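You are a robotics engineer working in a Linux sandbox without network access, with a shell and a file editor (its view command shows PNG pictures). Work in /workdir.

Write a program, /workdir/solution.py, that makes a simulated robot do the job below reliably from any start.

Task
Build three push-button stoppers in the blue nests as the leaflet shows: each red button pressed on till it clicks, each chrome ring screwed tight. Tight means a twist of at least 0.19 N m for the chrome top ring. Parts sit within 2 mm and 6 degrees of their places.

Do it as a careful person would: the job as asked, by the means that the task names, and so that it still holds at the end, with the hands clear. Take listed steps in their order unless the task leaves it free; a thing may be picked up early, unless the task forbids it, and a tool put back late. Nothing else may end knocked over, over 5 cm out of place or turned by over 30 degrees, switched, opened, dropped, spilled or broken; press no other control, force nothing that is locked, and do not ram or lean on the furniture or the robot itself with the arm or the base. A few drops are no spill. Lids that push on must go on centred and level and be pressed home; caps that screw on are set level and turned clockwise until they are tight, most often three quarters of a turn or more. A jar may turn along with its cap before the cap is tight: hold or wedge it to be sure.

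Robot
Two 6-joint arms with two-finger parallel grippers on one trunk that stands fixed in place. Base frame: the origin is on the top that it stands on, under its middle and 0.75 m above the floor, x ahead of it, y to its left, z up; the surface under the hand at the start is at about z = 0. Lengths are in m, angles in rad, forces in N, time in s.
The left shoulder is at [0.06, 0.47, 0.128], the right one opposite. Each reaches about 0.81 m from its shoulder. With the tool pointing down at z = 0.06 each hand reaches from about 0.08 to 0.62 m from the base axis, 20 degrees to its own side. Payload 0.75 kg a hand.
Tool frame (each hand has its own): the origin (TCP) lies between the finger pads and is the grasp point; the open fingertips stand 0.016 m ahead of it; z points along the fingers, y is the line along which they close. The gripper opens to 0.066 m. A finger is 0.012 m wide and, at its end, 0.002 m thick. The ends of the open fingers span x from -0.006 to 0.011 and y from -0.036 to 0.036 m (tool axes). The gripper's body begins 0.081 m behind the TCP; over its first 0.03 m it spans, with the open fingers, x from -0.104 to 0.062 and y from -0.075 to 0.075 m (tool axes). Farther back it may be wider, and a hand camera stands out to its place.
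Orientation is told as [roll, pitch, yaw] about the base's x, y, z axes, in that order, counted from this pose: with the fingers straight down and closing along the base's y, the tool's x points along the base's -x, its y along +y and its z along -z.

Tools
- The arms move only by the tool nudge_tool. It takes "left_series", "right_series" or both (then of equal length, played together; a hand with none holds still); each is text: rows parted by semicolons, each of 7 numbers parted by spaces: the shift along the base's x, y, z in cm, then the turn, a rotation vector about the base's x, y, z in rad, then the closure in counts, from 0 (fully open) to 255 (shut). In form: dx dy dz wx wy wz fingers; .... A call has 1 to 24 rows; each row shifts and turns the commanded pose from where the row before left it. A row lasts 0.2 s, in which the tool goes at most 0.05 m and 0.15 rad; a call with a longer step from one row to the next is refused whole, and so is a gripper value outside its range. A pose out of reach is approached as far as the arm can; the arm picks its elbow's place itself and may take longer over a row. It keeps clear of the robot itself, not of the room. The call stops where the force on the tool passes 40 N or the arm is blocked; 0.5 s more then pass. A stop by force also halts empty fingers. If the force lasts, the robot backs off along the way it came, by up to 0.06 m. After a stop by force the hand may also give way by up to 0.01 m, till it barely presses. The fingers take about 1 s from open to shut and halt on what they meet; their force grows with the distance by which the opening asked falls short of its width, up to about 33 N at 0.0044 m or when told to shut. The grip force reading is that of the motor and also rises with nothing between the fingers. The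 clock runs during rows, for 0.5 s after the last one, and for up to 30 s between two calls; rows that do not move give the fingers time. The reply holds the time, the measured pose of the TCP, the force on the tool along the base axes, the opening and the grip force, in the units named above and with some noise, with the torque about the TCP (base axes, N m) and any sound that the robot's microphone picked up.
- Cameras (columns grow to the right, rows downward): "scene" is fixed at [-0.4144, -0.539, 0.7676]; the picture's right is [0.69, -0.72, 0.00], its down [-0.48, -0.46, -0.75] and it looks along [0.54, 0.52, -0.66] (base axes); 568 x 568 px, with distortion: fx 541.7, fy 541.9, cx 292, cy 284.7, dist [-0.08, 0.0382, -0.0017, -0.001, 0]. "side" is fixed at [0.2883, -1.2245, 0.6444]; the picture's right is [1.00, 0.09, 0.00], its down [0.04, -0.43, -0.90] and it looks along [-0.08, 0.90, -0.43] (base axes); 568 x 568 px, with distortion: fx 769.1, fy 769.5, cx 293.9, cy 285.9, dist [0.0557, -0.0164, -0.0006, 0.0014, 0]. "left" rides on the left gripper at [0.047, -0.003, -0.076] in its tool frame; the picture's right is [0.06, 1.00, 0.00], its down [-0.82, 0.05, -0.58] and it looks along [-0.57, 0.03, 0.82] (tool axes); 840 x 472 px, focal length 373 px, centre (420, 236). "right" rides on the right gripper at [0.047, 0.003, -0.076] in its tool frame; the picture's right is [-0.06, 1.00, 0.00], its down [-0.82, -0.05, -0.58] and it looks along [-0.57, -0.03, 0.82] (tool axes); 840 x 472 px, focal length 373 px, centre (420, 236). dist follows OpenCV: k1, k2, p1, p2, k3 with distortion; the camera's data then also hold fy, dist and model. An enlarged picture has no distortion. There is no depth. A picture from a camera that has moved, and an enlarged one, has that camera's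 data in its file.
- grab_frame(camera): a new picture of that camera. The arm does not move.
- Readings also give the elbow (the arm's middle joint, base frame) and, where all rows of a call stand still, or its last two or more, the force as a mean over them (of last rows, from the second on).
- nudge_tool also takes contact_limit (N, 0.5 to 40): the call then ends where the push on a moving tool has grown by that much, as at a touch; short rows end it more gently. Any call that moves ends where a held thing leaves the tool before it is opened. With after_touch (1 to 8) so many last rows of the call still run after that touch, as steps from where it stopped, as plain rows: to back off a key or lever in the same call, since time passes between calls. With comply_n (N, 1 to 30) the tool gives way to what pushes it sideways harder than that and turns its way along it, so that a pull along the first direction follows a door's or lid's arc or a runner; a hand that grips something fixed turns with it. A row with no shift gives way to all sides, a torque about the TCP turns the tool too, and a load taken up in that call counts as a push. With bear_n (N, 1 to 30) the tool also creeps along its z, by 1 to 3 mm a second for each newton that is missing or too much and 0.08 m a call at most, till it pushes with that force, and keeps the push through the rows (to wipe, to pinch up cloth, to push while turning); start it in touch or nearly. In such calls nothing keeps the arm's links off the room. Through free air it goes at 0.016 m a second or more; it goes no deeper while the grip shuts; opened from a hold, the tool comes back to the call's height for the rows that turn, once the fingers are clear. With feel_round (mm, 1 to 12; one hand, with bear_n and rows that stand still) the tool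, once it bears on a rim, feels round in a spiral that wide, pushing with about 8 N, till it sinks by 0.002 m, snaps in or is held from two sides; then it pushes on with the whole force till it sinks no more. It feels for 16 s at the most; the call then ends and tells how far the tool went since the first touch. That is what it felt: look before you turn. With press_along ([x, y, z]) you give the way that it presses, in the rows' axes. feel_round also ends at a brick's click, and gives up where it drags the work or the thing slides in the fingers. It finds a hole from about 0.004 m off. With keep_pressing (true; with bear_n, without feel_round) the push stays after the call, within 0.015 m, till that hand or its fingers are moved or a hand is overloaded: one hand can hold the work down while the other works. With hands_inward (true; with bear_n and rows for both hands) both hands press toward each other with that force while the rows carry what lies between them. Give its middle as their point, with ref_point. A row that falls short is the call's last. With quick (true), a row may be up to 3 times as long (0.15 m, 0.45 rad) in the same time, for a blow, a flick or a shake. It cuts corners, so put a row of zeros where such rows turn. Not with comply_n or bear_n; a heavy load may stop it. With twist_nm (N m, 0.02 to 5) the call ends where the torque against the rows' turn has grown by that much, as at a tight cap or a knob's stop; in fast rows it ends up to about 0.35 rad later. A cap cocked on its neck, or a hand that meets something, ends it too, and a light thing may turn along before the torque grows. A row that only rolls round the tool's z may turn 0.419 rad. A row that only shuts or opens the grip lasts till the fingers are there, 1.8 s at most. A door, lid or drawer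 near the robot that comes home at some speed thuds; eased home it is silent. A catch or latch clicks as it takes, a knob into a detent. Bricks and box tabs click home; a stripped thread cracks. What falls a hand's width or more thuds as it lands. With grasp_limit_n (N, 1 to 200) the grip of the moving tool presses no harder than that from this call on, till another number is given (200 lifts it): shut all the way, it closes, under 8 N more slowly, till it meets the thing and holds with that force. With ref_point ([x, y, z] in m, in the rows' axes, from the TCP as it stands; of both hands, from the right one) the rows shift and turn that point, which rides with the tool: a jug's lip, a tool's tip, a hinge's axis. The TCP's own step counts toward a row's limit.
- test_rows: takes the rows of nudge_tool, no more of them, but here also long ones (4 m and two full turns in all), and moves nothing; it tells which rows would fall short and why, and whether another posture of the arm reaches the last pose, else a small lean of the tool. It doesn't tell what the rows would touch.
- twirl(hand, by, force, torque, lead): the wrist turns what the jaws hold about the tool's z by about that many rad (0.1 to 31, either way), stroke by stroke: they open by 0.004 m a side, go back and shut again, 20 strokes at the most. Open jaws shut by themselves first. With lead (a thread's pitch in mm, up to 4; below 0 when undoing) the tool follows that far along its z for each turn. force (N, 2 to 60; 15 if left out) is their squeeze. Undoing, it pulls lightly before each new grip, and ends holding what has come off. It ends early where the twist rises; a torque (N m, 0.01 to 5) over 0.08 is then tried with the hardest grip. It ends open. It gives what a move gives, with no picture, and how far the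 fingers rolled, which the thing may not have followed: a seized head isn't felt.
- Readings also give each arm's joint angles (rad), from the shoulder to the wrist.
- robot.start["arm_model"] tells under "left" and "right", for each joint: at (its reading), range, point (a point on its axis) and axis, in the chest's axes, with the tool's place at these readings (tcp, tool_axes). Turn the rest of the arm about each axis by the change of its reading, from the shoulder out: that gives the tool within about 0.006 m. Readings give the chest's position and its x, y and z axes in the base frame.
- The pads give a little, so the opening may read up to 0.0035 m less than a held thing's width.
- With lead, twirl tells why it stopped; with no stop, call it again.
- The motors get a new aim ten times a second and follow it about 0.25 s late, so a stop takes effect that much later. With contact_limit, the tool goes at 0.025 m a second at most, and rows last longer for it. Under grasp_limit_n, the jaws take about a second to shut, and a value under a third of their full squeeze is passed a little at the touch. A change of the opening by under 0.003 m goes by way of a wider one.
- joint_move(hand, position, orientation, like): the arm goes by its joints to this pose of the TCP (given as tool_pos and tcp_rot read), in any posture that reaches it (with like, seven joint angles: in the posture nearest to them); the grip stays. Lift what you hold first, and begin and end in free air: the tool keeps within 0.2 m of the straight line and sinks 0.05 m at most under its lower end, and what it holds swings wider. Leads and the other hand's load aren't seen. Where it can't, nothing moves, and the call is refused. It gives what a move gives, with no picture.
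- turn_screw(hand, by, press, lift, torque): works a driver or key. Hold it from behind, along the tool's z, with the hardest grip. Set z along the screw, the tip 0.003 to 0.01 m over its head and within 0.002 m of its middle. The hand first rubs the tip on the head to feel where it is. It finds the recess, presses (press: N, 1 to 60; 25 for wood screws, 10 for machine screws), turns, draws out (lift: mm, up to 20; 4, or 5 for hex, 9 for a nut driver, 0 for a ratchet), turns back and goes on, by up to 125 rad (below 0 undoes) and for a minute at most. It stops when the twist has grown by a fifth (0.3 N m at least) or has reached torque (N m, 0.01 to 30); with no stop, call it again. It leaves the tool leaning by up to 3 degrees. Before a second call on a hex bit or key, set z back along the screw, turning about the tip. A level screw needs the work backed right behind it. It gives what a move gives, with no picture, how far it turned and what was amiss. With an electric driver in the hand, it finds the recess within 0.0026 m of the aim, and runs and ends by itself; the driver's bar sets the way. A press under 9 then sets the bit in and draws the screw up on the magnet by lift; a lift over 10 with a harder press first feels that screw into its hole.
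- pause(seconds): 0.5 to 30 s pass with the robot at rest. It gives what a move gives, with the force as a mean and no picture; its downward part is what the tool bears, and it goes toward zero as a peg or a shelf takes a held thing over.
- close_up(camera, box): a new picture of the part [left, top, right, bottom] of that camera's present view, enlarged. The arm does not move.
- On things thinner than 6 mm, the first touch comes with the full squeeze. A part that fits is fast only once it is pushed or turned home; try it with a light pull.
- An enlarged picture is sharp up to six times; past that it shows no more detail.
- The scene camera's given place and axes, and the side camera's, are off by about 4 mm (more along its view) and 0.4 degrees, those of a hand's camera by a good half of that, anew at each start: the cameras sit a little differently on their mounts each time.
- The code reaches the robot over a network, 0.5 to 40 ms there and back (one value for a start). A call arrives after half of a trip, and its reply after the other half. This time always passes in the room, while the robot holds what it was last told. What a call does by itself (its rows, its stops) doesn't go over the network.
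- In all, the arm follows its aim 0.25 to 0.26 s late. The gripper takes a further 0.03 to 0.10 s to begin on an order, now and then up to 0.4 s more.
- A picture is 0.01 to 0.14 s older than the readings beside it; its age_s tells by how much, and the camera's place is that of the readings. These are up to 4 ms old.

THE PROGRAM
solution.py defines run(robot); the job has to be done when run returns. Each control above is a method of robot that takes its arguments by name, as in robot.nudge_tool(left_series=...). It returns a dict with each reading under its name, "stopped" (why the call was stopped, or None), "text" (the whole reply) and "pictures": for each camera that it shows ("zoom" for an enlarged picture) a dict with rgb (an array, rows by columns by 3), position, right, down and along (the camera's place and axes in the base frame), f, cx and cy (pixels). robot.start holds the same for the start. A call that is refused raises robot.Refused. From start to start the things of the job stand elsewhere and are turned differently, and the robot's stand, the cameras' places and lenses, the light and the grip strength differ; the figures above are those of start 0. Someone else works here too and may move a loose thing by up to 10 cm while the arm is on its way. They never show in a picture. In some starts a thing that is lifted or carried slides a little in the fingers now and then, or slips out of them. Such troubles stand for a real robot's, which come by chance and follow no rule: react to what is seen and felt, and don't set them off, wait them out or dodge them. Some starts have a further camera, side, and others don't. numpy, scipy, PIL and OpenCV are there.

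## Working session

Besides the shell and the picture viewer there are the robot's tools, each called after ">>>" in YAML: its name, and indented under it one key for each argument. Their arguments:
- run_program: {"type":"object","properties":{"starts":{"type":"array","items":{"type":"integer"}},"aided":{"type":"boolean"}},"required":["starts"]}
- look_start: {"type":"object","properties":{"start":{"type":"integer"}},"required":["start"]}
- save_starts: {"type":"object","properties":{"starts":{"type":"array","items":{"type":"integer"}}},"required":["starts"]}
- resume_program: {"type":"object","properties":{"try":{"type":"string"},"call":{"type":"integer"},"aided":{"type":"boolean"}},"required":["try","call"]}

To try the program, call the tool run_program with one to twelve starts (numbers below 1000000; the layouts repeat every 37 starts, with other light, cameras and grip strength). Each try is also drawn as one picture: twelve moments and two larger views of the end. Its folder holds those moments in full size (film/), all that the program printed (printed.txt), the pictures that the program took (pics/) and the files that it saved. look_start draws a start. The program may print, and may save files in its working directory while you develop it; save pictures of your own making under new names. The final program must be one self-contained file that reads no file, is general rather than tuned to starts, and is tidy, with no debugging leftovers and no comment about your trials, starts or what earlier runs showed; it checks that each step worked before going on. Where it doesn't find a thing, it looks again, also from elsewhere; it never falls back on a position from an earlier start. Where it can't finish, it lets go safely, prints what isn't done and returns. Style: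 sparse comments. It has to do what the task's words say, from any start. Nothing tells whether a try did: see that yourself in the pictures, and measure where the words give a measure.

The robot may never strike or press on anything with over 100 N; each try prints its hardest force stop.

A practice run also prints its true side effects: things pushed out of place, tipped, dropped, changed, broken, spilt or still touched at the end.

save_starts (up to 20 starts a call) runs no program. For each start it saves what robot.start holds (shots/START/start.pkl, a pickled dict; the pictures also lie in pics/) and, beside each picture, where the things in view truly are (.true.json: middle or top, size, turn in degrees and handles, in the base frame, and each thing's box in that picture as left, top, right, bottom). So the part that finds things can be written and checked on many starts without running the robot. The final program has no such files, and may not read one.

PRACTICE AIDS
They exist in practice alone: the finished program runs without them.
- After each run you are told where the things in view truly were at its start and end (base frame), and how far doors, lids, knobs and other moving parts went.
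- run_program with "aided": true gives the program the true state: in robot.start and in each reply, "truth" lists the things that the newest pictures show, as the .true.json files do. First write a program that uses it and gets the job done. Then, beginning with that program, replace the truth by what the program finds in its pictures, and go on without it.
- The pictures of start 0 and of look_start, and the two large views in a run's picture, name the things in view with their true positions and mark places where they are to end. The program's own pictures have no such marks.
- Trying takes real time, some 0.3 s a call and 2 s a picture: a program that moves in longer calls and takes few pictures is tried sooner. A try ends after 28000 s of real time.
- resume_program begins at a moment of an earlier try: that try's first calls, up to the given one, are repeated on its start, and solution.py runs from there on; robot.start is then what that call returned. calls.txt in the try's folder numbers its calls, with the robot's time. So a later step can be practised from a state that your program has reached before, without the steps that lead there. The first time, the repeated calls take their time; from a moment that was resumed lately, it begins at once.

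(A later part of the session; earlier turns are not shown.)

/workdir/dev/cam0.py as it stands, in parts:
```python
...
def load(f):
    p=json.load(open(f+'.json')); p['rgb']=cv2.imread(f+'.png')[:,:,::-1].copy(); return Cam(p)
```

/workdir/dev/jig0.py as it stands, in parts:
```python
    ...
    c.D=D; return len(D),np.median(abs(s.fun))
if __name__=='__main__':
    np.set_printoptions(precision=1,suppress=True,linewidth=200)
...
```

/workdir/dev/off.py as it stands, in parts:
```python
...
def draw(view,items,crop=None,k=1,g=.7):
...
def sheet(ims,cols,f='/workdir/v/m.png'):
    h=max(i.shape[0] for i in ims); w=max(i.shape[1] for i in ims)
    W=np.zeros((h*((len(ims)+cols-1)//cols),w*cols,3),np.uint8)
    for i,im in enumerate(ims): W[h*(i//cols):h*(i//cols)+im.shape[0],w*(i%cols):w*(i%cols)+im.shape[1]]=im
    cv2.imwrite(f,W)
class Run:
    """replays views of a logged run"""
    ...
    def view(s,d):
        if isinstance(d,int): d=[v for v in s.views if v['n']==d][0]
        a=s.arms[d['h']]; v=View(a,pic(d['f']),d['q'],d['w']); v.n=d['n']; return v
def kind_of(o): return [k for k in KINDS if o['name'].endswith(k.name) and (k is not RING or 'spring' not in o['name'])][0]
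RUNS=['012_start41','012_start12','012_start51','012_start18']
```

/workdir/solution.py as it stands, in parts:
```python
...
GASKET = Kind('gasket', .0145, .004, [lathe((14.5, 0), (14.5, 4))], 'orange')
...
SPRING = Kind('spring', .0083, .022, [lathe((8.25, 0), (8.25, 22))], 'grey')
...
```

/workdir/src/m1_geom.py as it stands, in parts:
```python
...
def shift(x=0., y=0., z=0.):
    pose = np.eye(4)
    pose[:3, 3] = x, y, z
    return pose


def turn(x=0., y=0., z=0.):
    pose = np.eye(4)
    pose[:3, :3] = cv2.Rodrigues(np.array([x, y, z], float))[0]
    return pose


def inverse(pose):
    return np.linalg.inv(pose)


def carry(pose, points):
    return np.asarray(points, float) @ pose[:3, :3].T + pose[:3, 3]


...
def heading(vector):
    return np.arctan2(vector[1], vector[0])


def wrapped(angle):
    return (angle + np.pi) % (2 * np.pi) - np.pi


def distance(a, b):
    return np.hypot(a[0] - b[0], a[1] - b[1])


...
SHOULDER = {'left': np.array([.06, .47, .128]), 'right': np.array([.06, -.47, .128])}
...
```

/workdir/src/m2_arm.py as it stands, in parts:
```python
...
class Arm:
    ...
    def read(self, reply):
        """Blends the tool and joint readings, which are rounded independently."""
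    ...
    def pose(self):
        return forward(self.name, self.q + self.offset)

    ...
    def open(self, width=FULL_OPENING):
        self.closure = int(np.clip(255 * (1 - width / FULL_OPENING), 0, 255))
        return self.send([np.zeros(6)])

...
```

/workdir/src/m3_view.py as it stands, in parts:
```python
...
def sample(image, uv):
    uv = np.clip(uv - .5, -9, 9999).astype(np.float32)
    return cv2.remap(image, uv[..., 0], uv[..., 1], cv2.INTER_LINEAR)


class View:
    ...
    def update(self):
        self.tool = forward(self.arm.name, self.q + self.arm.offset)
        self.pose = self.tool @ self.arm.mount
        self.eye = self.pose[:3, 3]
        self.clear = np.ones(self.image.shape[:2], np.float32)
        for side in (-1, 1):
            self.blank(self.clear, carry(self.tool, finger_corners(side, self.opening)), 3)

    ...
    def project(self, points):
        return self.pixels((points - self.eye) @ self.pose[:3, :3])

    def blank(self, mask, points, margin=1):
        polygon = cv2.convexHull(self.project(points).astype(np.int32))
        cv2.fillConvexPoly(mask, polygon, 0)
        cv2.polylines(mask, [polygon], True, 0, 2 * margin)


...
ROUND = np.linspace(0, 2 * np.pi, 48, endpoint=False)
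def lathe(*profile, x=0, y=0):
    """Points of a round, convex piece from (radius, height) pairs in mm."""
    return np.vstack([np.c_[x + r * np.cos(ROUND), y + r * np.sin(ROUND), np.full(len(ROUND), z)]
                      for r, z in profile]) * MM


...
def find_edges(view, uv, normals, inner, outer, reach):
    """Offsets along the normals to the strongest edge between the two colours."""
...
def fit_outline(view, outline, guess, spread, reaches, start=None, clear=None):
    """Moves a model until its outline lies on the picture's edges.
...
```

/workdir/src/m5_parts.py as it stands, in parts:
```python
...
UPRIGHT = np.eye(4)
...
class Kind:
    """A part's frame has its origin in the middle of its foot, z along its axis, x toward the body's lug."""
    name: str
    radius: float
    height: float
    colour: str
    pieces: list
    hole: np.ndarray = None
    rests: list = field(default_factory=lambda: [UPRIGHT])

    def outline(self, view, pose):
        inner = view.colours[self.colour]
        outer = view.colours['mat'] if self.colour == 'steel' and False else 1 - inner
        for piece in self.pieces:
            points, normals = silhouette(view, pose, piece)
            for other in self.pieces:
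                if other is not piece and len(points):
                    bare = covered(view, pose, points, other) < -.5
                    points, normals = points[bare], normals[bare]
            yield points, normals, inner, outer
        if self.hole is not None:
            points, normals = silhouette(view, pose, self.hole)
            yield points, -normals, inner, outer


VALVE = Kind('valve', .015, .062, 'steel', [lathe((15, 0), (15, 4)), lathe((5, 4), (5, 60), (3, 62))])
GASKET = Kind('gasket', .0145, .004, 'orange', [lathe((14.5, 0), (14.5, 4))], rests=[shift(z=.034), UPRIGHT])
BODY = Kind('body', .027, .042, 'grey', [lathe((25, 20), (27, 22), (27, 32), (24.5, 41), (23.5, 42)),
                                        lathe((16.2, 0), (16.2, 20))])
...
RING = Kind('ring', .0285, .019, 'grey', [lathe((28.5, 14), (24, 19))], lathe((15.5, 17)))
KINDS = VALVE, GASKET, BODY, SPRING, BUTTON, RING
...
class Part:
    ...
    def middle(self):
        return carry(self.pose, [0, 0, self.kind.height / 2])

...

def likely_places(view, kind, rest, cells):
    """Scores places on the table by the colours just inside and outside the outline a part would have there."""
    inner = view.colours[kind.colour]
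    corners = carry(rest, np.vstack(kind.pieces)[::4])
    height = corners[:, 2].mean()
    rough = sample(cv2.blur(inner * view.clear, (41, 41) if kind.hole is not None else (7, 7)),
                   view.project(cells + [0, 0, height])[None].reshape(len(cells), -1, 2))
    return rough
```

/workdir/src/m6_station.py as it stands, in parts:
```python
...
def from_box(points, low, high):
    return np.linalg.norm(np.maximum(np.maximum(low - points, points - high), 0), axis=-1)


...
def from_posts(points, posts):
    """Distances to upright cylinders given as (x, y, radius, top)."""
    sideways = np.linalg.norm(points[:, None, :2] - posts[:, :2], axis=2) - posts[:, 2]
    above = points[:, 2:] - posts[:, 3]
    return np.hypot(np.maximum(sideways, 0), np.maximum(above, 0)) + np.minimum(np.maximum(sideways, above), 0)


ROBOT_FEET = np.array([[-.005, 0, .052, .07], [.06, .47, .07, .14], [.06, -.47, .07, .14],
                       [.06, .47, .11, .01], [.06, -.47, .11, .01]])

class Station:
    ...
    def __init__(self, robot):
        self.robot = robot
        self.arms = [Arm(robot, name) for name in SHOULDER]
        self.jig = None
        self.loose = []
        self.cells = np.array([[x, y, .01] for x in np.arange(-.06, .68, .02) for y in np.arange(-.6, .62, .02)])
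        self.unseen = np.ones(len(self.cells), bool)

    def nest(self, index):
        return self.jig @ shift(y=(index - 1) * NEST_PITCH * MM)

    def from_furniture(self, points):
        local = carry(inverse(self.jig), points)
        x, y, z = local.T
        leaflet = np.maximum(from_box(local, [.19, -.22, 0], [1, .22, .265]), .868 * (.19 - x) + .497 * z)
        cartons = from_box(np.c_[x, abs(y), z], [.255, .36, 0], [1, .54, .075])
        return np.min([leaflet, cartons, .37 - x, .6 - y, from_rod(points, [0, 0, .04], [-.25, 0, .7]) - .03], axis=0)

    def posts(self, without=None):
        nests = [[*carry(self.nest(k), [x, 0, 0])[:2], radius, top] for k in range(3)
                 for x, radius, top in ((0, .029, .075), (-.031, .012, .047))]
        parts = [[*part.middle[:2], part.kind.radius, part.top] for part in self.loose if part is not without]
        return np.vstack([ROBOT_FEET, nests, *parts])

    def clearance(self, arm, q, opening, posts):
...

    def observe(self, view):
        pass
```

View /workdir/v/m.png

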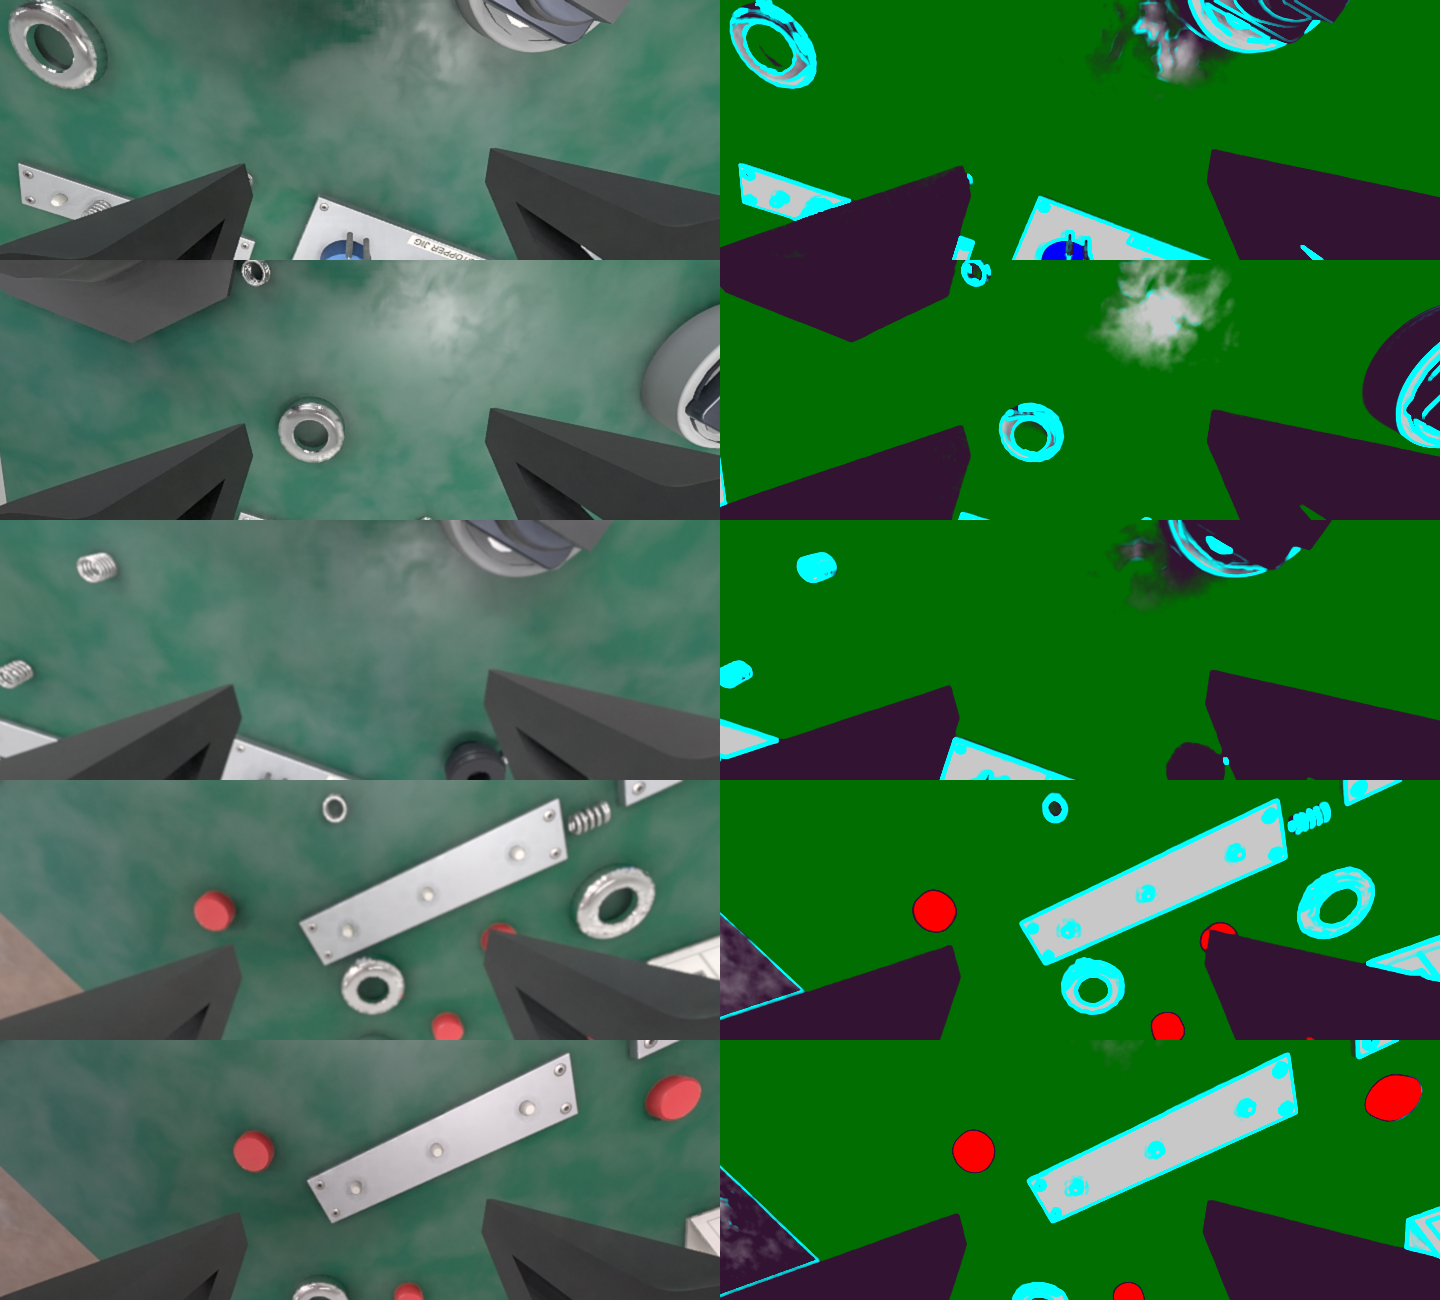

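```bash
cd /workdir && python3 - <<'E'
s=open('src/m5_parts.py').read()
s=s[:s.index('def likely_places')]
s=s.replace("""        inner = view.colours[self.colour]
        outer = view.colours['mat'] if self.colour == 'steel' and False else 1 - inner
""","""        inner = view.colours[self.colour]
        outer = 1 - inner
""")
s+='''def likely_places(view, kind, rest, cells):
    """Scores places on the table by the colours just inside and outside the outline a part would have there."""
    inner = view.colours[kind.colour]
    corners = carry(rest, np.vstack(kind.pieces)[::3])
    widest = carry(rest, kind.pieces[0]).mean(0)
    window = int(kind.radius * 1.6 * view.focal / view.eye[2]) + 3
    uv = view.project(cells + widest).astype(int)
    shown = (uv >= 0).all(1) & (uv < inner.shape[::-1]).all(1) & (np.linalg.norm(cells - view.eye, axis=1) < .52)
    cells, uv = cells[shown], uv[shown]
    cells = cells[cv2.blur(inner * view.clear, (window, window))[uv[:, 1], uv[:, 0]] > .2][:30000]
    if not len(cells):
        return []
    ways = np.c_[np.cos(ROUND[::3]), np.sin(ROUND[::3]), np.zeros(16)]
    slant = (cells - view.eye)[:, :2] / (view.eye[2] - widest[2])
    sectors, sector = np.unique(np.round(slant * 8), axis=0, return_inverse=True)
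    reach = ways @ corners.T + (sectors / 8 @ ways[:, :2].T)[..., None] * corners[:, 2]
    rim = cells[:, None] + corners[reach.argmax(2)][sector.ravel()]
    inside, outside = view.project(rim - ways * .002), view.project(rim + ways * .0035)
    seen = sample(view.clear, inside) * sample(view.clear, outside)
    score = (sample(inner, inside) * (1 - sample(inner, outside)) * seen).sum(1) / np.maximum(seen.sum(1), 13)
    places = []
    while score.max() > .42 and len(places) < 8:
        best = cells[score.argmax()]
        places.append((score.max(), shift(*best) @ rest))
        score[np.linalg.norm(cells - best, axis=1) < kind.radius * 1.5] = 0
    return places


def share(view, pose, points, colour):
    """Mean of a colour over those points of a part that the fingers do not hide."""
    uv = view.project(carry(pose, points))[None]
    seen = sample(view.clear, uv)
    return (sample(view.colours[colour], uv) * seen).sum() / max(seen.sum(), 1)


def looks_right(view, kind, pose):
    if kind is BODY:
        return share(view, pose, lathe((6, 42), (14, 42), (20, 42), (26, 32)), 'black') > .45
    if kind is RING:
        return share(view, pose, lathe((20, 19), (24, 18)), 'steel') > .45 > share(view, pose, lathe((5, 17), (10, 17)), 'steel')
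    if kind is VALVE:
        return share(view, pose, lathe((2, 20), (2, 35), (2, 50), (10, 4)), 'steel') > .75
    return True


def locate(view, kind, guess):
    """Fits a part that rests on the table near the guess."""
    spread = [.004, .004, .0005, 1e-5, 1e-5, 1e-5 if guess[2, 2] ** 2 > .99 else .15]
    scale = view.focal / np.linalg.norm(guess[:3, 3] - view.eye)
    fit = fit_outline(view, kind.outline, guess, spread, (round(.003 * scale) + 1, 3, 2))
    return fit
'''
open('src/m5_parts.py','w').write(s)
E
cat > dev/d1.py <<'E'
from off import *
import time
cells=np.array([[x,y,0] for x in np.arange(-.08,.7,.002) for y in np.arange(-.64,.66,.002)])
rows=[]
for r in sys.argv[1:]:
    R=Run(r); S=R.S; T=list(R.truth.values()); t=time.time()
    loc=carry(inverse(S.jig),cells); free=(S.from_furniture(cells)>.005)&(from_posts(cells,ROBOT_FEET[:3]).min(1)>.005)&(from_box(loc,[-.058,-.135,-1],[.042,.135,1])>0)
    c=cells[free]
    for d in R.views[18:]:
        v=R.view(d)
        for k in KINDS:
            for rest in k.rests:
                for sc,g in likely_places(v,k,rest,c):
                    f=locate(v,k,g); ds=[distance(o['centre'],f.pose[:3,3]) if kind_of(o) is k and abs(o['centre'][2]-k.height/2-rest[2,3])<.008 else 9 for o in T]
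                    rows.append(dict(r=r,n=d['n'],k=k.name,sc=sc,sup=f.support,edges=f.edges,ok=looks_right(v,k,f.pose),d=min(ds),pose=f.pose,hover=d['tags'].get('hover',{}).get('thing'),true=T[int(np.argmin(ds))]['centre']))
    print(r,(time.time()-t)/len(R.views[18:]))
pickle.dump(rows,open(f'/tmp/det_{sys.argv[1]}.pkl','wb'))
E
cd dev; (OMP_NUM_THREADS=1 python3 d1.py 012_start41 012_start12 & OMP_NUM_THREADS=1 python3 d1.py 012_start51 012_start18; wait)
cat > d2.py <<'E'
from off import *
np.set_printoptions(precision=2)
rows=sum([pickle.load(open(f,'rb')) for f in glob.glob('/tmp/det_*.pkl')],[])
for k in KINDS:
    for name,sel in(('true',lambda r:r['d']<.016),('false',lambda r:r['d']>=.016)):
        X=np.array([[r['sc'],r['sup'],r['ok']] for r in rows if r['k']==k.name and sel(r)]).reshape(-1,3)
        if len(X): print(k.name,name,len(X),'score',np.percentile(X[:,0],[5,25,50,75,95]),'sup',np.percentile(X[:,1],[5,25,50,75,95]),'ok',X[:,2].mean().round(2),'pass',int(((X[:,1]>.6)&(X[:,2]>0)).sum()))
E
python3 d2.py
```

```text
012_start51 0.3703089410608465
012_start18 0.5172377484185355
012_start41 0.39287225689206806
012_start12 0.5099317247217352
valve true 118 score [0.46 0.69 0.99 1.   1.  ] sup [0.66 0.82 0.9  0.96 1.  ] ok 0.88 pass 104
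valve false 346 score [0.43 0.44 0.48 0.53 0.66] sup [0.08 0.12 0.16 0.2  0.3 ] ok 0.45 pass 2
gasket true 112 score [0.53 0.73 0.89 0.97 1.  ] sup [0.59 0.75 0.88 0.95 1.  ] ok 1.0 pass 106
gasket false 112 score [0.59 0.72 0.81 0.97 1.  ] sup [0.24 0.3  0.37 0.53 0.7 ] ok 1.0 pass 17
body true 106 score [0.47 0.58 0.68 0.84 0.95] sup [0.47 0.63 0.71 0.8  0.88] ok 1.0 pass 83
body false 190 score [0.43 0.44 0.47 0.52 0.63] sup [0.1  0.15 0.21 0.31 0.46] ok 0.06 pass 0
spring true 106 score [0.46 0.78 0.92 0.98 1.  ] sup [0.2  0.43 0.57 0.71 0.91] ok 1.0 pass 50
spring false 1173 score [0.44 0.49 0.55 0.61 0.71] sup [0.12 0.21 0.27 0.35 0.46] ok 1.0 pass 3
button true 75 score [0.68 0.92 0.99 1.   1.  ] sup [0.66 0.93 1.   1.   1.  ] ok 1.0 pass 74
button false 37 score [0.5  0.81 0.99 1.   1.  ] sup [0.88 0.97 1.   1.   1.  ] ok 1.0 pass 36
ring true 59 score [0.61 0.76 0.92 0.99 1.  ] sup [0.25 0.37 0.59 0.73 0.9 ] ok 0.9 pass 25
ring false 211 score [0.43 0.46 0.55 0.83 0.99] sup [0.08 0.15 0.23 0.32 0.8 ] ok 0.26 pass 21
```

```bash
cd /workdir/dev && cat > h3.py <<'E'
from off import *
ims={k.name:[] for k in KINDS}; want=sys.argv[1:]
def find(v,k,c):
    cells=np.array([[c[0]+x,c[1]+y,0] for x in np.arange(-.02,.02,.002) for y in np.arange(-.02,.02,.002)])
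    rest=shift(z=round(c[2]-k.height/2,3) if c[2]-k.height/2>.004 else 0); P=likely_places(v,k,rest,cells)
    return locate(v,k,P[0][1]) if P else None
if __name__=='__main__':
  for r in RUNS:
    R=Run(r); seen={}
    for d in R.views:
        if 'hover' in d['tags']:
            o=d['tags']['hover']['thing']; k=kind_of(o); seen[k.name]=seen.get(k.name,0)+1
            if seen[k.name]!=2 or k.name not in want: continue
            v=R.view(d); f=find(v,k,o['centre'])
            if f is None: continue
            u=v.project(carry(f.pose,[0,0,k.height/2])); h,z={'body':(90,2),'ring':(72,2.5),'valve':(72,2.5)}.get(k.name,(36,5))
            im=draw(v,[],(u[0]-h,u[1]-h,u[0]+h,u[1]+h),k=z,g=.7).copy()
            for P,n,a,b in k.outline(v,f.pose):
                for w in (v.project(carry(f.pose,P))*z-[int((u[0]-h)*z),int((u[1]-h)*z)]).astype(int): cv2.circle(im,tuple(w),1,(0,0,255),-1)
            cv2.putText(im,'%.2f'%f.support,(3,15),0,.5,(0,255,255)); ims[k.name].append(im)
  sheet(sum(ims.values(),[]),4)
E
python3 h3.py ring spring body
```

```text
(no output)
```

View /workdir/v/m.png

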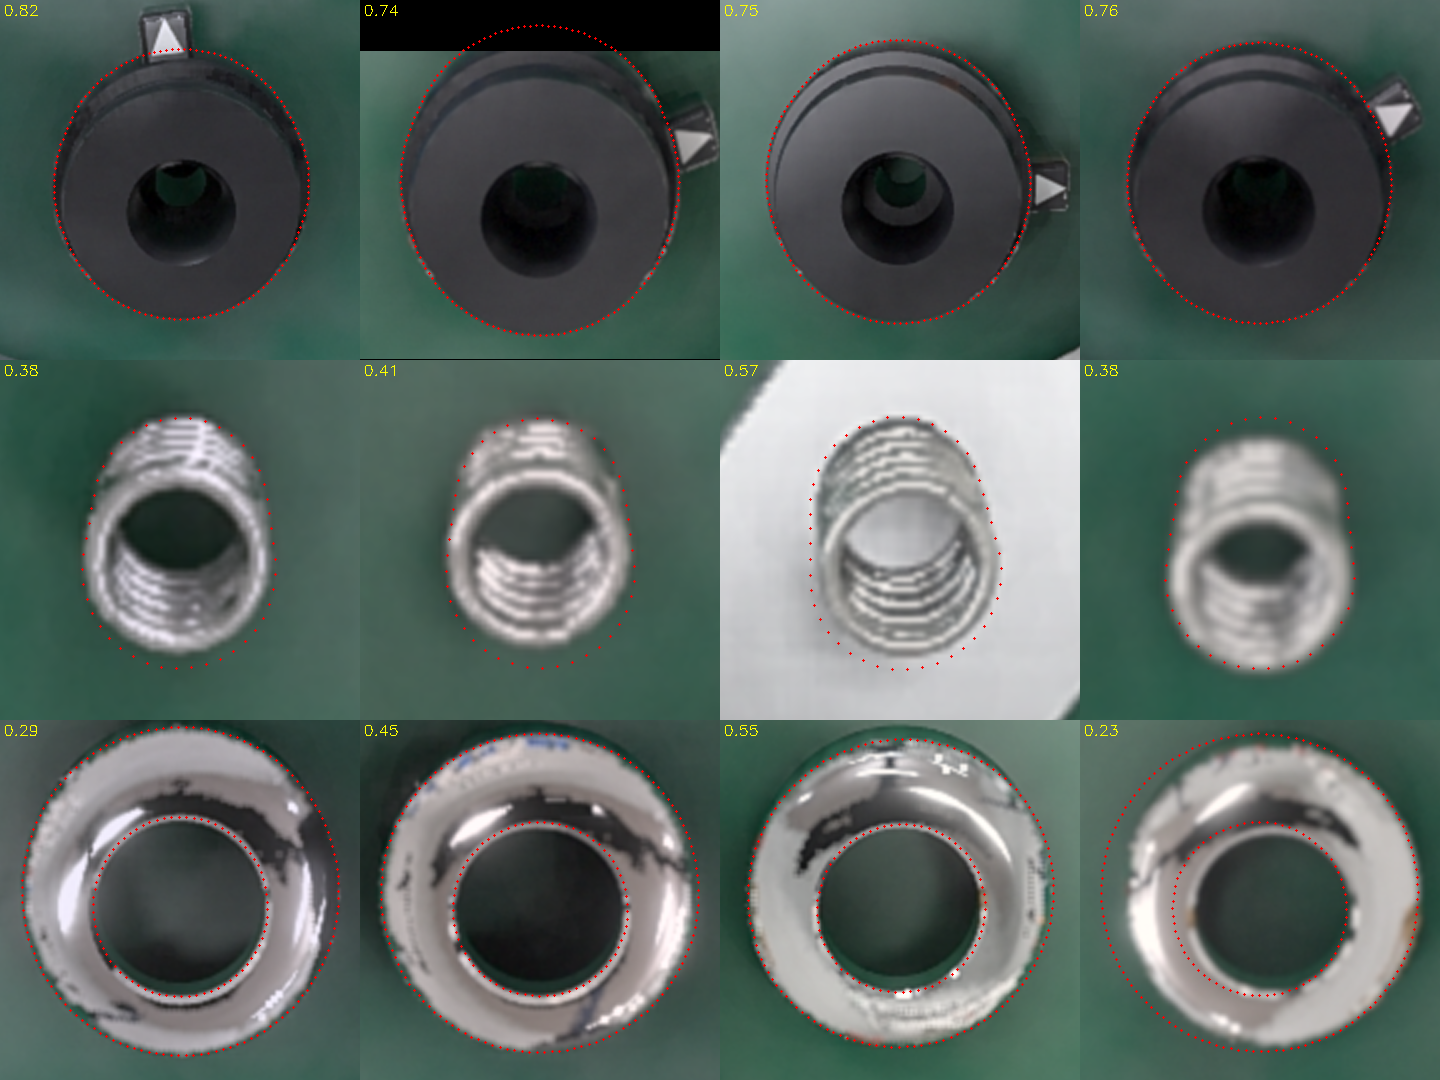

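```bash
cd /workdir/dev && cat > dim.py <<'E'
from off import *
from h3 import find
np.set_printoptions(precision=2)
def models(name,p):
    if name=='valve': return [lathe((p[0],p[1]),(p[0],4)),lathe((p[2],4),(p[2],p[3]),(p[4],62))],None
    if name=='gasket': return [lathe((p[0],p[1]),(p[0],p[2]))],None
    if name=='body': return [lathe((p[0],p[1]),(p[0],p[2]),(p[3],p[4])),lathe((16.2,0),(16.2,20))],None
    if name=='spring': return [lathe((p[0],p[1]),(p[0],p[2]))],None
    if name=='button': return [lathe((p[0],p[1]),(p[0],p[2]),(p[3],16))],None
    if name=='ring': return [lathe((p[0],p[1]),(p[2],19))],lathe((p[3],p[4]))
P0=dict(valve=[15,0,5,60,3],gasket=[14.5,0,4],body=[27,25,32,24,42],spring=[7.8,1,20.5],button=[14,0,14,12.3],ring=[27,15,22,15,18])
RING.colour='steel'
for name in sys.argv[1:]:
    k=[k for k in KINDS if k.name==name][0]; D=[]; p=np.array(P0[name],float); k.pieces,k.hole=models(name,p)
    for r in RUNS:
        R=Run(r)
        for d in R.views:
            if 'hover' in d['tags'] and kind_of(d['tags']['hover']['thing']) is k and len(D)<22:
                o=d['tags']['hover']['thing']
                if abs(o['centre'][2]-.008)<.001 and k is SPRING: continue
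                v=R.view(d); f=find(v,k,o['centre']); v.colours={k.colour:v.colours[k.colour]}
                if f: D.append([v,f.pose,round(f.pose[2,3],3)//.005>0 and (.034 if k is GASKET else .006) or 0])
    def cost(p):
        k.pieces,k.hole=models(name,p); c=[]; Z=[]
        for e in D:
            v,T,z=e; G=T.copy(); G[2,3]=z; f=fit_outline(v,k.outline,G,[.004,.004,.0007,1e-5,1e-5,1e-5],(3,2)); Z.append([f.pose[2,3]*1000-z*1000,f.support]); m=[]
            for P,n,a,b in k.outline(v,f.pose):
                if len(P):
                    uv=v.project(carry(f.pose,P)); o,g=find_edges(v,uv,n,a,b,2); s=sample(v.clear,uv[None])[0]>.9; m+=list(np.where(g,1/(1+(o/.7)**2),0)[s])
            c.append(np.mean(m)-.02*Z[-1][0]**2)
        cost.Z=np.array(Z); return -np.mean(c)
    best=cost(p)
    for st in (1,.5,.25,.12):
        for it in range(2):
            for j in range(len(p)):
                for s in (st,-st):
                    q=p.copy(); q[j]+=s; c=cost(q)
                    if c<best-.001: best,p=c,q; break
    cost(p); print(name,p,round(best,2),'z',cost.Z[:,0].mean().round(2),cost.Z[:,0].std().round(2),'sup',np.percentile(cost.Z[:,1],[0,10,50]))
E
(OMP_NUM_THREADS=1 python3 dim.py valve spring ring & OMP_NUM_THREADS=1 python3 dim.py gasket body button; wait)
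```

```text
gasket [14.5  0.   3. ] -0.79 z -0.1 0.29 sup [0.63 0.86 0.95]
body [26.88 23.5  32.   24.   40.5 ] -0.64 z -0.01 0.5 sup [0.48 0.66 0.83]
button [14.    1.   12.5  12.18] -0.77 z -0.13 0.61 sup [0.74 0.84 0.97]
valve [15.  3.  5. 60.  3.] -0.87 z -0.12 0.41 sup [0.78 0.94 1.  ]
spring [ 7.8   1.75 19.5 ] -0.66 z -0.08 0.24 sup [0.55 0.72 0.84]
ring [27.   15.   22.   14.88 17.5 ] -0.44 z -0.25 1.55 sup [0.5  0.53 0.62]
```

```bash
cd /workdir && python3 - <<'E'
s=open('src/m5_parts.py').read()
a=s.index("VALVE = Kind"); b=s.index("KINDS = ")
s=s[:a]+'''VALVE = Kind('valve', .015, .062, 'steel', [lathe((15, 2.8), (15, 4)), lathe((5, 4), (5, 60), (3, 62))])
GASKET = Kind('gasket', .0145, .004, 'orange', [lathe((14.5, 0), (14.5, 3.2))], rests=[shift(z=.034), UPRIGHT])
BODY = Kind('body', .027, .042, 'grey', [lathe((26.9, 23.5), (26.9, 32), (24, 40.7)), lathe((16.2, 0), (16.2, 20))])
SPRING = Kind('spring', .008, .022, 'wire', [lathe((7.8, 1.7), (7.8, 19.5))])
BUTTON = Kind('button', .014, .016, 'red', [lathe((14, 1), (14, 12.5), (12.2, 16))])
RING = Kind('ring', .0285, .019, 'steel', [lathe((27, 15), (22, 19))], lathe((14.9, 17.5)))
'''+s[b:]
open('src/m5_parts.py','w').write(s)
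E
cd dev; (OMP_NUM_THREADS=1 python3 d1.py 012_start41 012_start12 & OMP_NUM_THREADS=1 python3 d1.py 012_start51 012_start18; wait); python3 d2.py | grep -E "spring|ring|body"; cat > d3.py <<'E'
from off import *
rows=sum([pickle.load(open(f,'rb')) for f in glob.glob('/tmp/det_*.pkl')],[]); RR={r:Run(r) for r in RUNS}; ims=[]
A=sorted([r for r in rows if r['k']=='spring' and r['d']>.016],key=lambda r:-r['sc']-r['sup'])[:16]+sorted([r for r in rows if r['k']=='spring' and r['d']<.016],key=lambda r:r['sc']+r['sup'])[:16]+[r for r in rows if r['k']=='valve' and r['d']>.016 and r['sup']>.5 and r['ok']][:4]
for r in A:
    v=RR[r['r']].view(r['n']); k=[k for k in KINDS if k.name==r['k']][0]; u=v.project(carry(r['pose'],[0,0,k.height/2])); h=35
    im=draw(v,[(k.outline,r['pose'],(0,0,255))],(u[0]-h,u[1]-h,u[0]+h,u[1]+h),k=2).copy(); cv2.putText(im,'%.2f %.2f'%(r['sc'],r['sup']),(3,12),0,.45,(0,255,255)); ims.append(im)
sheet(ims,8)
E
python3 d3.py
```

```text
012_start51 0.41166223612698644
012_start18 0.5123404690197536
012_start41 0.4256321149212973
012_start12 0.5478155352852562
body true 108 score [0.49 0.63 0.75 0.9  0.95] sup [0.48 0.63 0.73 0.81 0.89] ok 1.0 pass 85
body false 194 score [0.43 0.45 0.47 0.53 0.64] sup [0.1  0.16 0.22 0.31 0.47] ok 0.06 pass 1
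spring true 106 score [0.51 0.82 0.97 1.   1.  ] sup [0.25 0.74 0.84 0.93 1.  ] ok 1.0 pass 90
spring false 1260 score [0.44 0.5  0.55 0.62 0.72] sup [0.14 0.21 0.29 0.36 0.48] ok 1.0 pass 10
ring true 53 score [0.54 0.81 0.91 0.97 1.  ] sup [0.42 0.53 0.63 0.68 0.77] ok 0.98 pass 30
ring false 119 score [0.42 0.43 0.45 0.53 0.98] sup [0.08 0.12 0.18 0.48 0.72] ok 0.42 pass 20
```

View /workdir/v/m.png

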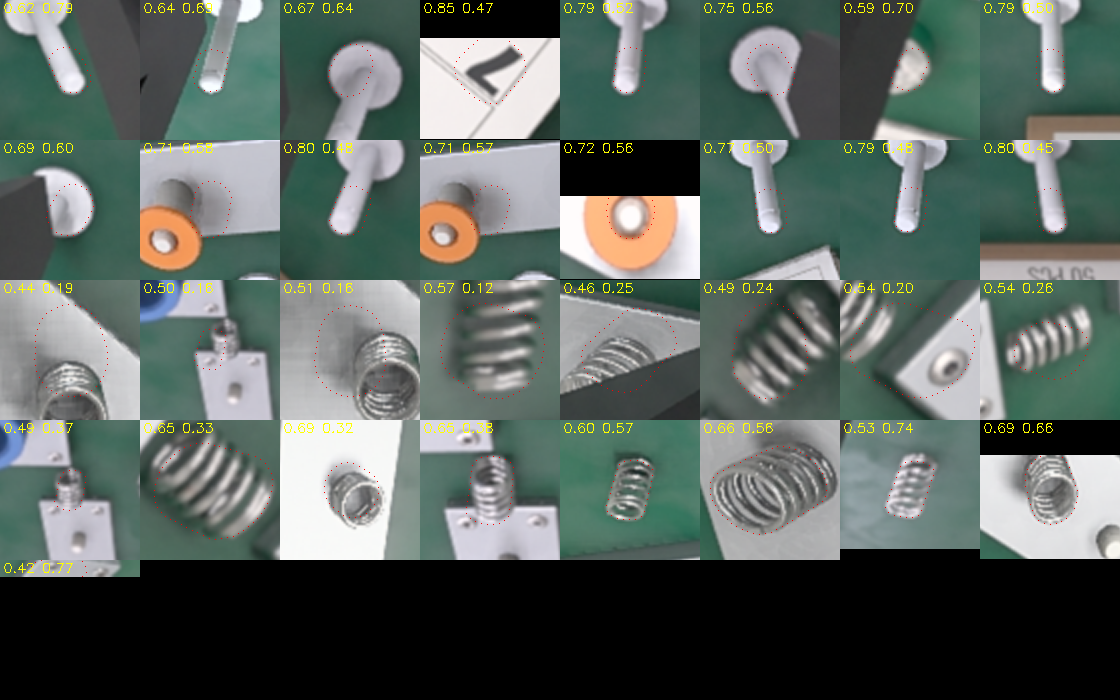

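```bash
cd /workdir && python3 - <<'E'
s=open('src/m5_parts.py').read()
s=s.replace("""    pieces: list
    hole""","""    pieces: list
    grip: tuple
    hole""")
s=s.replace('''toward the body's lug."""''','''toward the body's lug.

    The grip is (width, height of the fingertips over the foot)."""''')
a=s.index("VALVE = Kind"); b=s.index("KINDS = ")
s=s[:a]+'''VALVE = Kind('valve', .015, .062, 'steel', [lathe((15, 2.8), (15, 4)), lathe((5, 4), (5, 60), (3, 62))], (.01, .038))
GASKET = Kind('gasket', .0145, .004, 'orange', [lathe((14.5, 0), (14.5, 3.2))], (.029, -.003),
              rests=[shift(z=.034), UPRIGHT])
BODY = Kind('body', .027, .042, 'grey', [lathe((26.9, 23.5), (26.9, 32), (24, 40.7)), lathe((16.2, 0), (16.2, 20))],
            (.054, .025))
SPRING = Kind('spring', .008, .022, 'wire', [lathe((7.8, 1.7), (7.8, 19.5))], (.016, .012))
BUTTON = Kind('button', .014, .016, 'red', [lathe((14, 1), (14, 12.5), (12.2, 16))], (.028, .005))
RING = Kind('ring', .0285, .019, 'steel', [lathe((27, 15), (22, 19))], (.057, .004), lathe((14.9, 17.5)))
'''+s[b:]
s=s[:s.index('def locate')]+'''def locate(view, kind, guess):
    """Fits a part that rests on the table near the guess."""
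    spread = [.004, .004, .0005, 1e-5, 1e-5, 1e-5 if abs(guess[2, 2]) > .99 else .15]
    scale = view.focal / np.linalg.norm(guess[:3, 3] - view.eye)
    return fit_outline(view, kind.outline, guess, spread, (round(.003 * scale) + 1, 3, 2))


def turned_to_lug(view, pose):
    """The body's pose with x toward the white mark on its lug, or None if the mark is not seen."""
    angles = np.radians(np.arange(360))
    ways = np.c_[np.cos(angles), np.sin(angles), np.zeros(360)]
    uv = view.project(carry(pose, np.array([ways * radius + [0, 0, .0332] for radius in (.029, .030, .031)])))
    grey = (sample(view.colours['grey'], uv) * sample(view.clear, uv)).min(0)
    light = np.log(sample(view.image, uv)[..., 0].mean(0) + 8)
    flanks = np.maximum(*(np.minimum.reduce([np.roll(light, side * k) for k in (5, 6, 7)]) for side in (-1, 1)))
    score = (light - flanks) * grey
    k = score.argmax()
    if score[k] < .45:
        return None
    near = np.arange(-6, 7)
    weight = np.maximum(light[(k + near) % 360] - (light[k] + flanks[k]) / 2, 0)
    return pose @ turn(z=np.radians(k + near @ weight / weight.sum()))
'''
open('src/m5_parts.py','w').write(s)

s=open('src/m6_station.py').read()
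s=s[:s.index("    def observe(self, view):")]+'''    def floor(self, point):
        """Height of the table or of the plate that lies on it."""
        x, y, _ = carry(inverse(self.jig), point)
        if abs(x + .008) < .05 and abs(y) < .135:
            return .008
        return .006 if abs(x - .037) < .025 and abs(abs(y) - .28) < .1 else 0

    def observe(self, view):
        """Notes the loose parts that a picture shows and returns them."""
        if self.places is None:
            places = np.array(np.meshgrid(np.arange(-.1, .72, .002), np.arange(-.66, .68, .002), 0)).reshape(3, -1).T
            self.places = places[(self.from_furniture(places) > .004) & (from_posts(places, self.fixed_posts()).min(1) > .004)]
        seen = []
        for kind in (GASKET, BUTTON, BODY, RING, VALVE, SPRING):
            found = []
            for rest in kind.rests:
                for score, guess in likely_places(view, kind, rest, self.places):
                    if self.from_furniture(np.linspace(guess[:3, 3], view.eye, 12)).min() <= 0:
                        continue
                    height = self.floor(guess[:3, 3]) if rest[2, 3] < .03 else 0
                    guess[:3, 3] += (view.eye - guess[:3, 3]) * height / view.eye[2]
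                    fit = locate(view, kind, guess)
                    if fit.support > .45 and score * fit.support > .36 and looks_right(view, kind, fit.pose):
                        found.append(Part(kind, fit.pose, score * fit.support))
            for part in sorted(found, key=lambda part: -part.quality):
                if all(sample(view.clear, view.project(part.middle[None])[None])[0] > .5 or kind is not other.kind for other in seen):
                    if kind is BODY:
                        part.pose = turned_to_lug(view, part.pose)
                    if part.pose is not None:
                        seen.append(self.remember(part))
                        for piece in kind.pieces:
                            view.blank(view.clear, carry(part.pose, piece), 2)
        view.update()
        return seen

    def remember(self, part):
        for known in self.loose:
            if distance(known.middle, part.middle) < max(known.kind.radius, part.kind.radius, .016):
                if known.kind is part.kind or part.quality > known.quality:
                    known.kind, known.pose, known.quality = part.kind, part.pose, max(part.quality, known.quality)
                return known
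        self.loose.append(part)
        return part

    def stock(self, kind):
        return [part for part in self.loose if part.kind is kind]
'''
s=s.replace("""    def posts(self, without=None):
        nests = [[*carry(self.nest(k), [x, 0, 0])[:2], radius, top] for k in range(3)
                 for x, radius, top in ((0, .029, .075), (-.031, .012, .047))]
        parts = [[*part.middle[:2], part.kind.radius, part.top] for part in self.loose if part is not without]
        return np.vstack([ROBOT_FEET, nests, *parts])
""","""    def fixed_posts(self):
        nests = [[*carry(self.nest(k), [x, 0, 0])[:2], radius, top] for k in range(3)
                 for x, radius, top in ((0, .028, .078), (-.031, .012, .047))]
        return np.vstack([ROBOT_FEET, nests])

    def posts(self, away_from=None):
        \"\"\"What stands on the table, leaving out the thing at a given point.\"\"\"
        parts = [[*part.middle[:2], part.kind.radius, part.top] for part in self.loose]
        posts = np.vstack([self.fixed_posts(), *parts])
        return posts if away_from is None else posts[np.linalg.norm(posts[:, :2] - away_from[:2], axis=1) > .008]
""")
s=s.replace("""        self.loose = []
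""","""        self.loose, self.places = [], None
""")
s=s.replace("""[.06, .47, .11, .01], [.06, -.47, .11, .01]""","""[.06, .47, .1, .008], [.06, -.47, .1, .008]""")
open('src/m6_station.py','w').write(s)
E
cat > dev/d4.py <<'E'
from off import *
import time
for r in sys.argv[1:]:
    R=Run(r); S=R.S; T=list(R.truth.values()); t=time.time(); done=None; lug=[]; miss=[]
    for i,d in enumerate(R.views[18:]):
        v=R.view(d); seen=S.observe(v)
        if done is None and all(len(S.stock(k))>=3 for k in KINDS): done=i+1
        if 'hover' in d['tags']:
            o=d['tags']['hover']['thing']; m=[p for p in seen if p.kind is kind_of(o) and distance(p.middle,o['centre'])<.016]
            if not m: miss.append((d['n'],kind_of(o).name))
            elif m[0].kind is BODY: lug.append(np.degrees(wrapped(heading(m[0].pose[:,0])-np.radians(o['yaw']-90))))
    print(r,round((time.time()-t)/len(R.views[18:]),2),'done after',done,[len(S.stock(k)) for k in KINDS],'lug',np.array(lug),'miss',miss)
    print('  extra',[(p.kind.name,(p.middle*1000).round().tolist(),round(float(p.quality),2)) for p in S.loose if not any(kind_of(o) is p.kind and distance(o['centre'],p.middle)<.016 and abs(o['centre'][2]-p.middle[2])<.003 for o in T)])
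E
cd dev; (OMP_NUM_THREADS=1 python3 d4.py 012_start41 012_start12 & OMP_NUM_THREADS=1 python3 d4.py 012_start51 012_start18; wait)
```

```text
012_start51 0.47 done after 25 [3, 3, 3, 5, 3, 3] lug [ 0.3  1.2  1.3 -0.1  1.   1.6] miss [(104, 'valve'), (110, 'valve'), (160, 'ring'), (162, 'ring')]
  extra [('ring', [497.0, -266.0, 10.0], 0.55), ('spring', [117.0, 192.0, 11.0], 0.45), ('button', [450.0, -380.0, 8.0], 1.0), ('spring', [313.0, 444.0, 17.0], 0.43)]
012_start18 0.45 done after 16 [3, 3, 3, 4, 5, 3] lug [-1.4  0.2  0.  -1.   0.8  0.5] miss [(163, 'spring'), (165, 'spring')]
  extra [('button', [502.0, -294.0, 8.0], 1.0), ('ring', [425.0, -337.0, 9.0], 0.79), ('spring', [351.0, 382.0, 17.0], 0.38), ('button', [500.0, -284.0, 8.0], 0.69), ('button', [428.0, -234.0, 8.0], 1.0), ('spring', [307.0, 31.0, 19.0], 0.43)]
012_start41 0.51 done after 5 [3, 4, 3, 4, 3, 3] lug [-1.5 -0.4 -0.9  0.5  0.6  0.5] miss []
  extra [('button', [511.0, -299.0, 8.0], 1.0), ('ring', [279.0, -305.0, 10.0], 0.6), ('gasket', [374.0, 339.0, 8.0], 0.99), ('gasket', [374.0, 256.0, 8.0], 0.68), ('spring', [361.0, -17.0, 19.0], 0.41)]
012_start12 0.51 done after 37 [3, 4, 3, 4, 3, 3] lug [ 0.6  1.3  0.1 -0.2 -0.8] miss [(105, 'valve'), (128, 'body')]
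  extra [('button', [400.0, -93.0, 8.0], 1.0), ('ring', [455.0, -415.0, 10.0], 0.75), ('spring', [617.0, 325.0, 11.0], 0.39), ('gasket', [343.0, 388.0, 8.0], 0.41), ('ring', [437.0, -33.0, 9.0], 0.52)]
```

```bash
cd /workdir/dev && cat > d5.py <<'E'
from off import *
ims=[]
for r,ns in (('012_start51',(104,110,160,162)),('012_start12',(105,128))):
    R=Run(r)
    for n in ns:
        d=[d for d in R.views if d['n']==n][0]; v=R.view(d); o=d['tags']['hover']['thing']; u=v.project(np.array(o['centre'])); k=kind_of(o)
        cells=np.array([[o['centre'][0]+x,o['centre'][1]+y,0] for x in np.arange(-.02,.02,.002) for y in np.arange(-.02,.02,.002)]); P=likely_places(v,k,UPRIGHT,cells)
        f=P and locate(v,k,P[0][1]); print(n,k.name,P and (P[0][0],f.support,looks_right(v,k,f.pose)))
        ims.append(draw(v,[(k.outline,f.pose,(0,0,255))] if f else [],(u[0]-110,u[1]-110,u[0]+110,u[1]+110)))
sheet(ims,6)
from h3 import find
for r in RUNS:
    R=Run(r); E={'left':[],'right':[]}
    for d in R.views:
        if 'hover' in d['tags']:
            o=d['tags']['hover']['thing']; k=kind_of(o); v=R.view(d); f=find(v,k,o['centre'])
            if f and f.support>.55:
                g=fit_outline(v,k.outline,f.pose,[.004,.004,.004,1e-5,1e-5,1e-5],(3,2,2)); c=np.array(o['centre']); sh=SHOULDER[d['h']]; e=(f.pose[:3,3]-c)[:2]; ra=(c-sh)[:2]; rr=np.linalg.norm(ra); ra/=rr
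                E[d['h']].append([rr*100,e@ra*1000,(ra[0]*e[1]-ra[1]*e[0])/rr*1000,(g.pose[2,3]-(c[2]-k.height/2))*1000])
    for h,e in E.items():
        e=np.array(e); A=np.c_[np.ones(len(e)),(e[:,0]-40)/10]; c=np.linalg.lstsq(A,e[:,1:],rcond=None)[0]; print(r,h,len(e),'radial mm,az mrad,z mm @40cm',c[0],'per10cm',c[1],'res',(e[:,1:]-A@c).std(0))
E
python3 d5.py
```

```text
104 valve (np.float32(0.99118876), np.float64(1.0), np.False_)
110 valve (np.float32(0.9572103), np.float64(0.9615384615384616), np.False_)
160 ring []
162 ring []
105 valve (np.float32(0.9439363), np.float64(0.9375), np.False_)
128 body (np.float32(0.6659582), np.float64(0.4748201438848921), np.True_)
012_start41 left 18 radial mm,az mrad,z mm @40cm [ 2.1  9.8 -1. ] per10cm [ 0.4  4.6 -0.3] res [2.3 5.6 0.6]
012_start41 right 13 radial mm,az mrad,z mm @40cm [-0.7 -9.7  1. ] per10cm [0.5 2.6 0.1] res [1.1 2.  1.4]
012_start12 left 17 radial mm,az mrad,z mm @40cm [-3.4 -0.   0.1] per10cm [ 0.7 -4.7 -0.2] res [1.9 7.1 0.6]
012_start12 right 11 radial mm,az mrad,z mm @40cm [-1.7  4.2 -0.6] per10cm [-0.2 -3.   0.3] res [1.1 4.2 1.4]
012_start51 left 20 radial mm,az mrad,z mm @40cm [-5.4 -8.2 -0.4] per10cm [ 0.4  8.9 -0.2] res [3.  8.8 0.6]
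012_start51 right 9 radial mm,az mrad,z mm @40cm [ 3.8  4.2 -0.3] per10cm [0.2 8.4 0.5] res [0.4 5.2 2. ]
012_start18 left 18 radial mm,az mrad,z mm @40cm [ 2.1 -3.7 -0.9] per10cm [ 1.7  4.6 -0.4] res [2.3 3.4 0.7]
012_start18 right 8 radial mm,az mrad,z mm @40cm [ -3.3 -21.7  -2.2] per10cm [-0.6  4.5  0.4] res [1.5 3.8 1.4]
```

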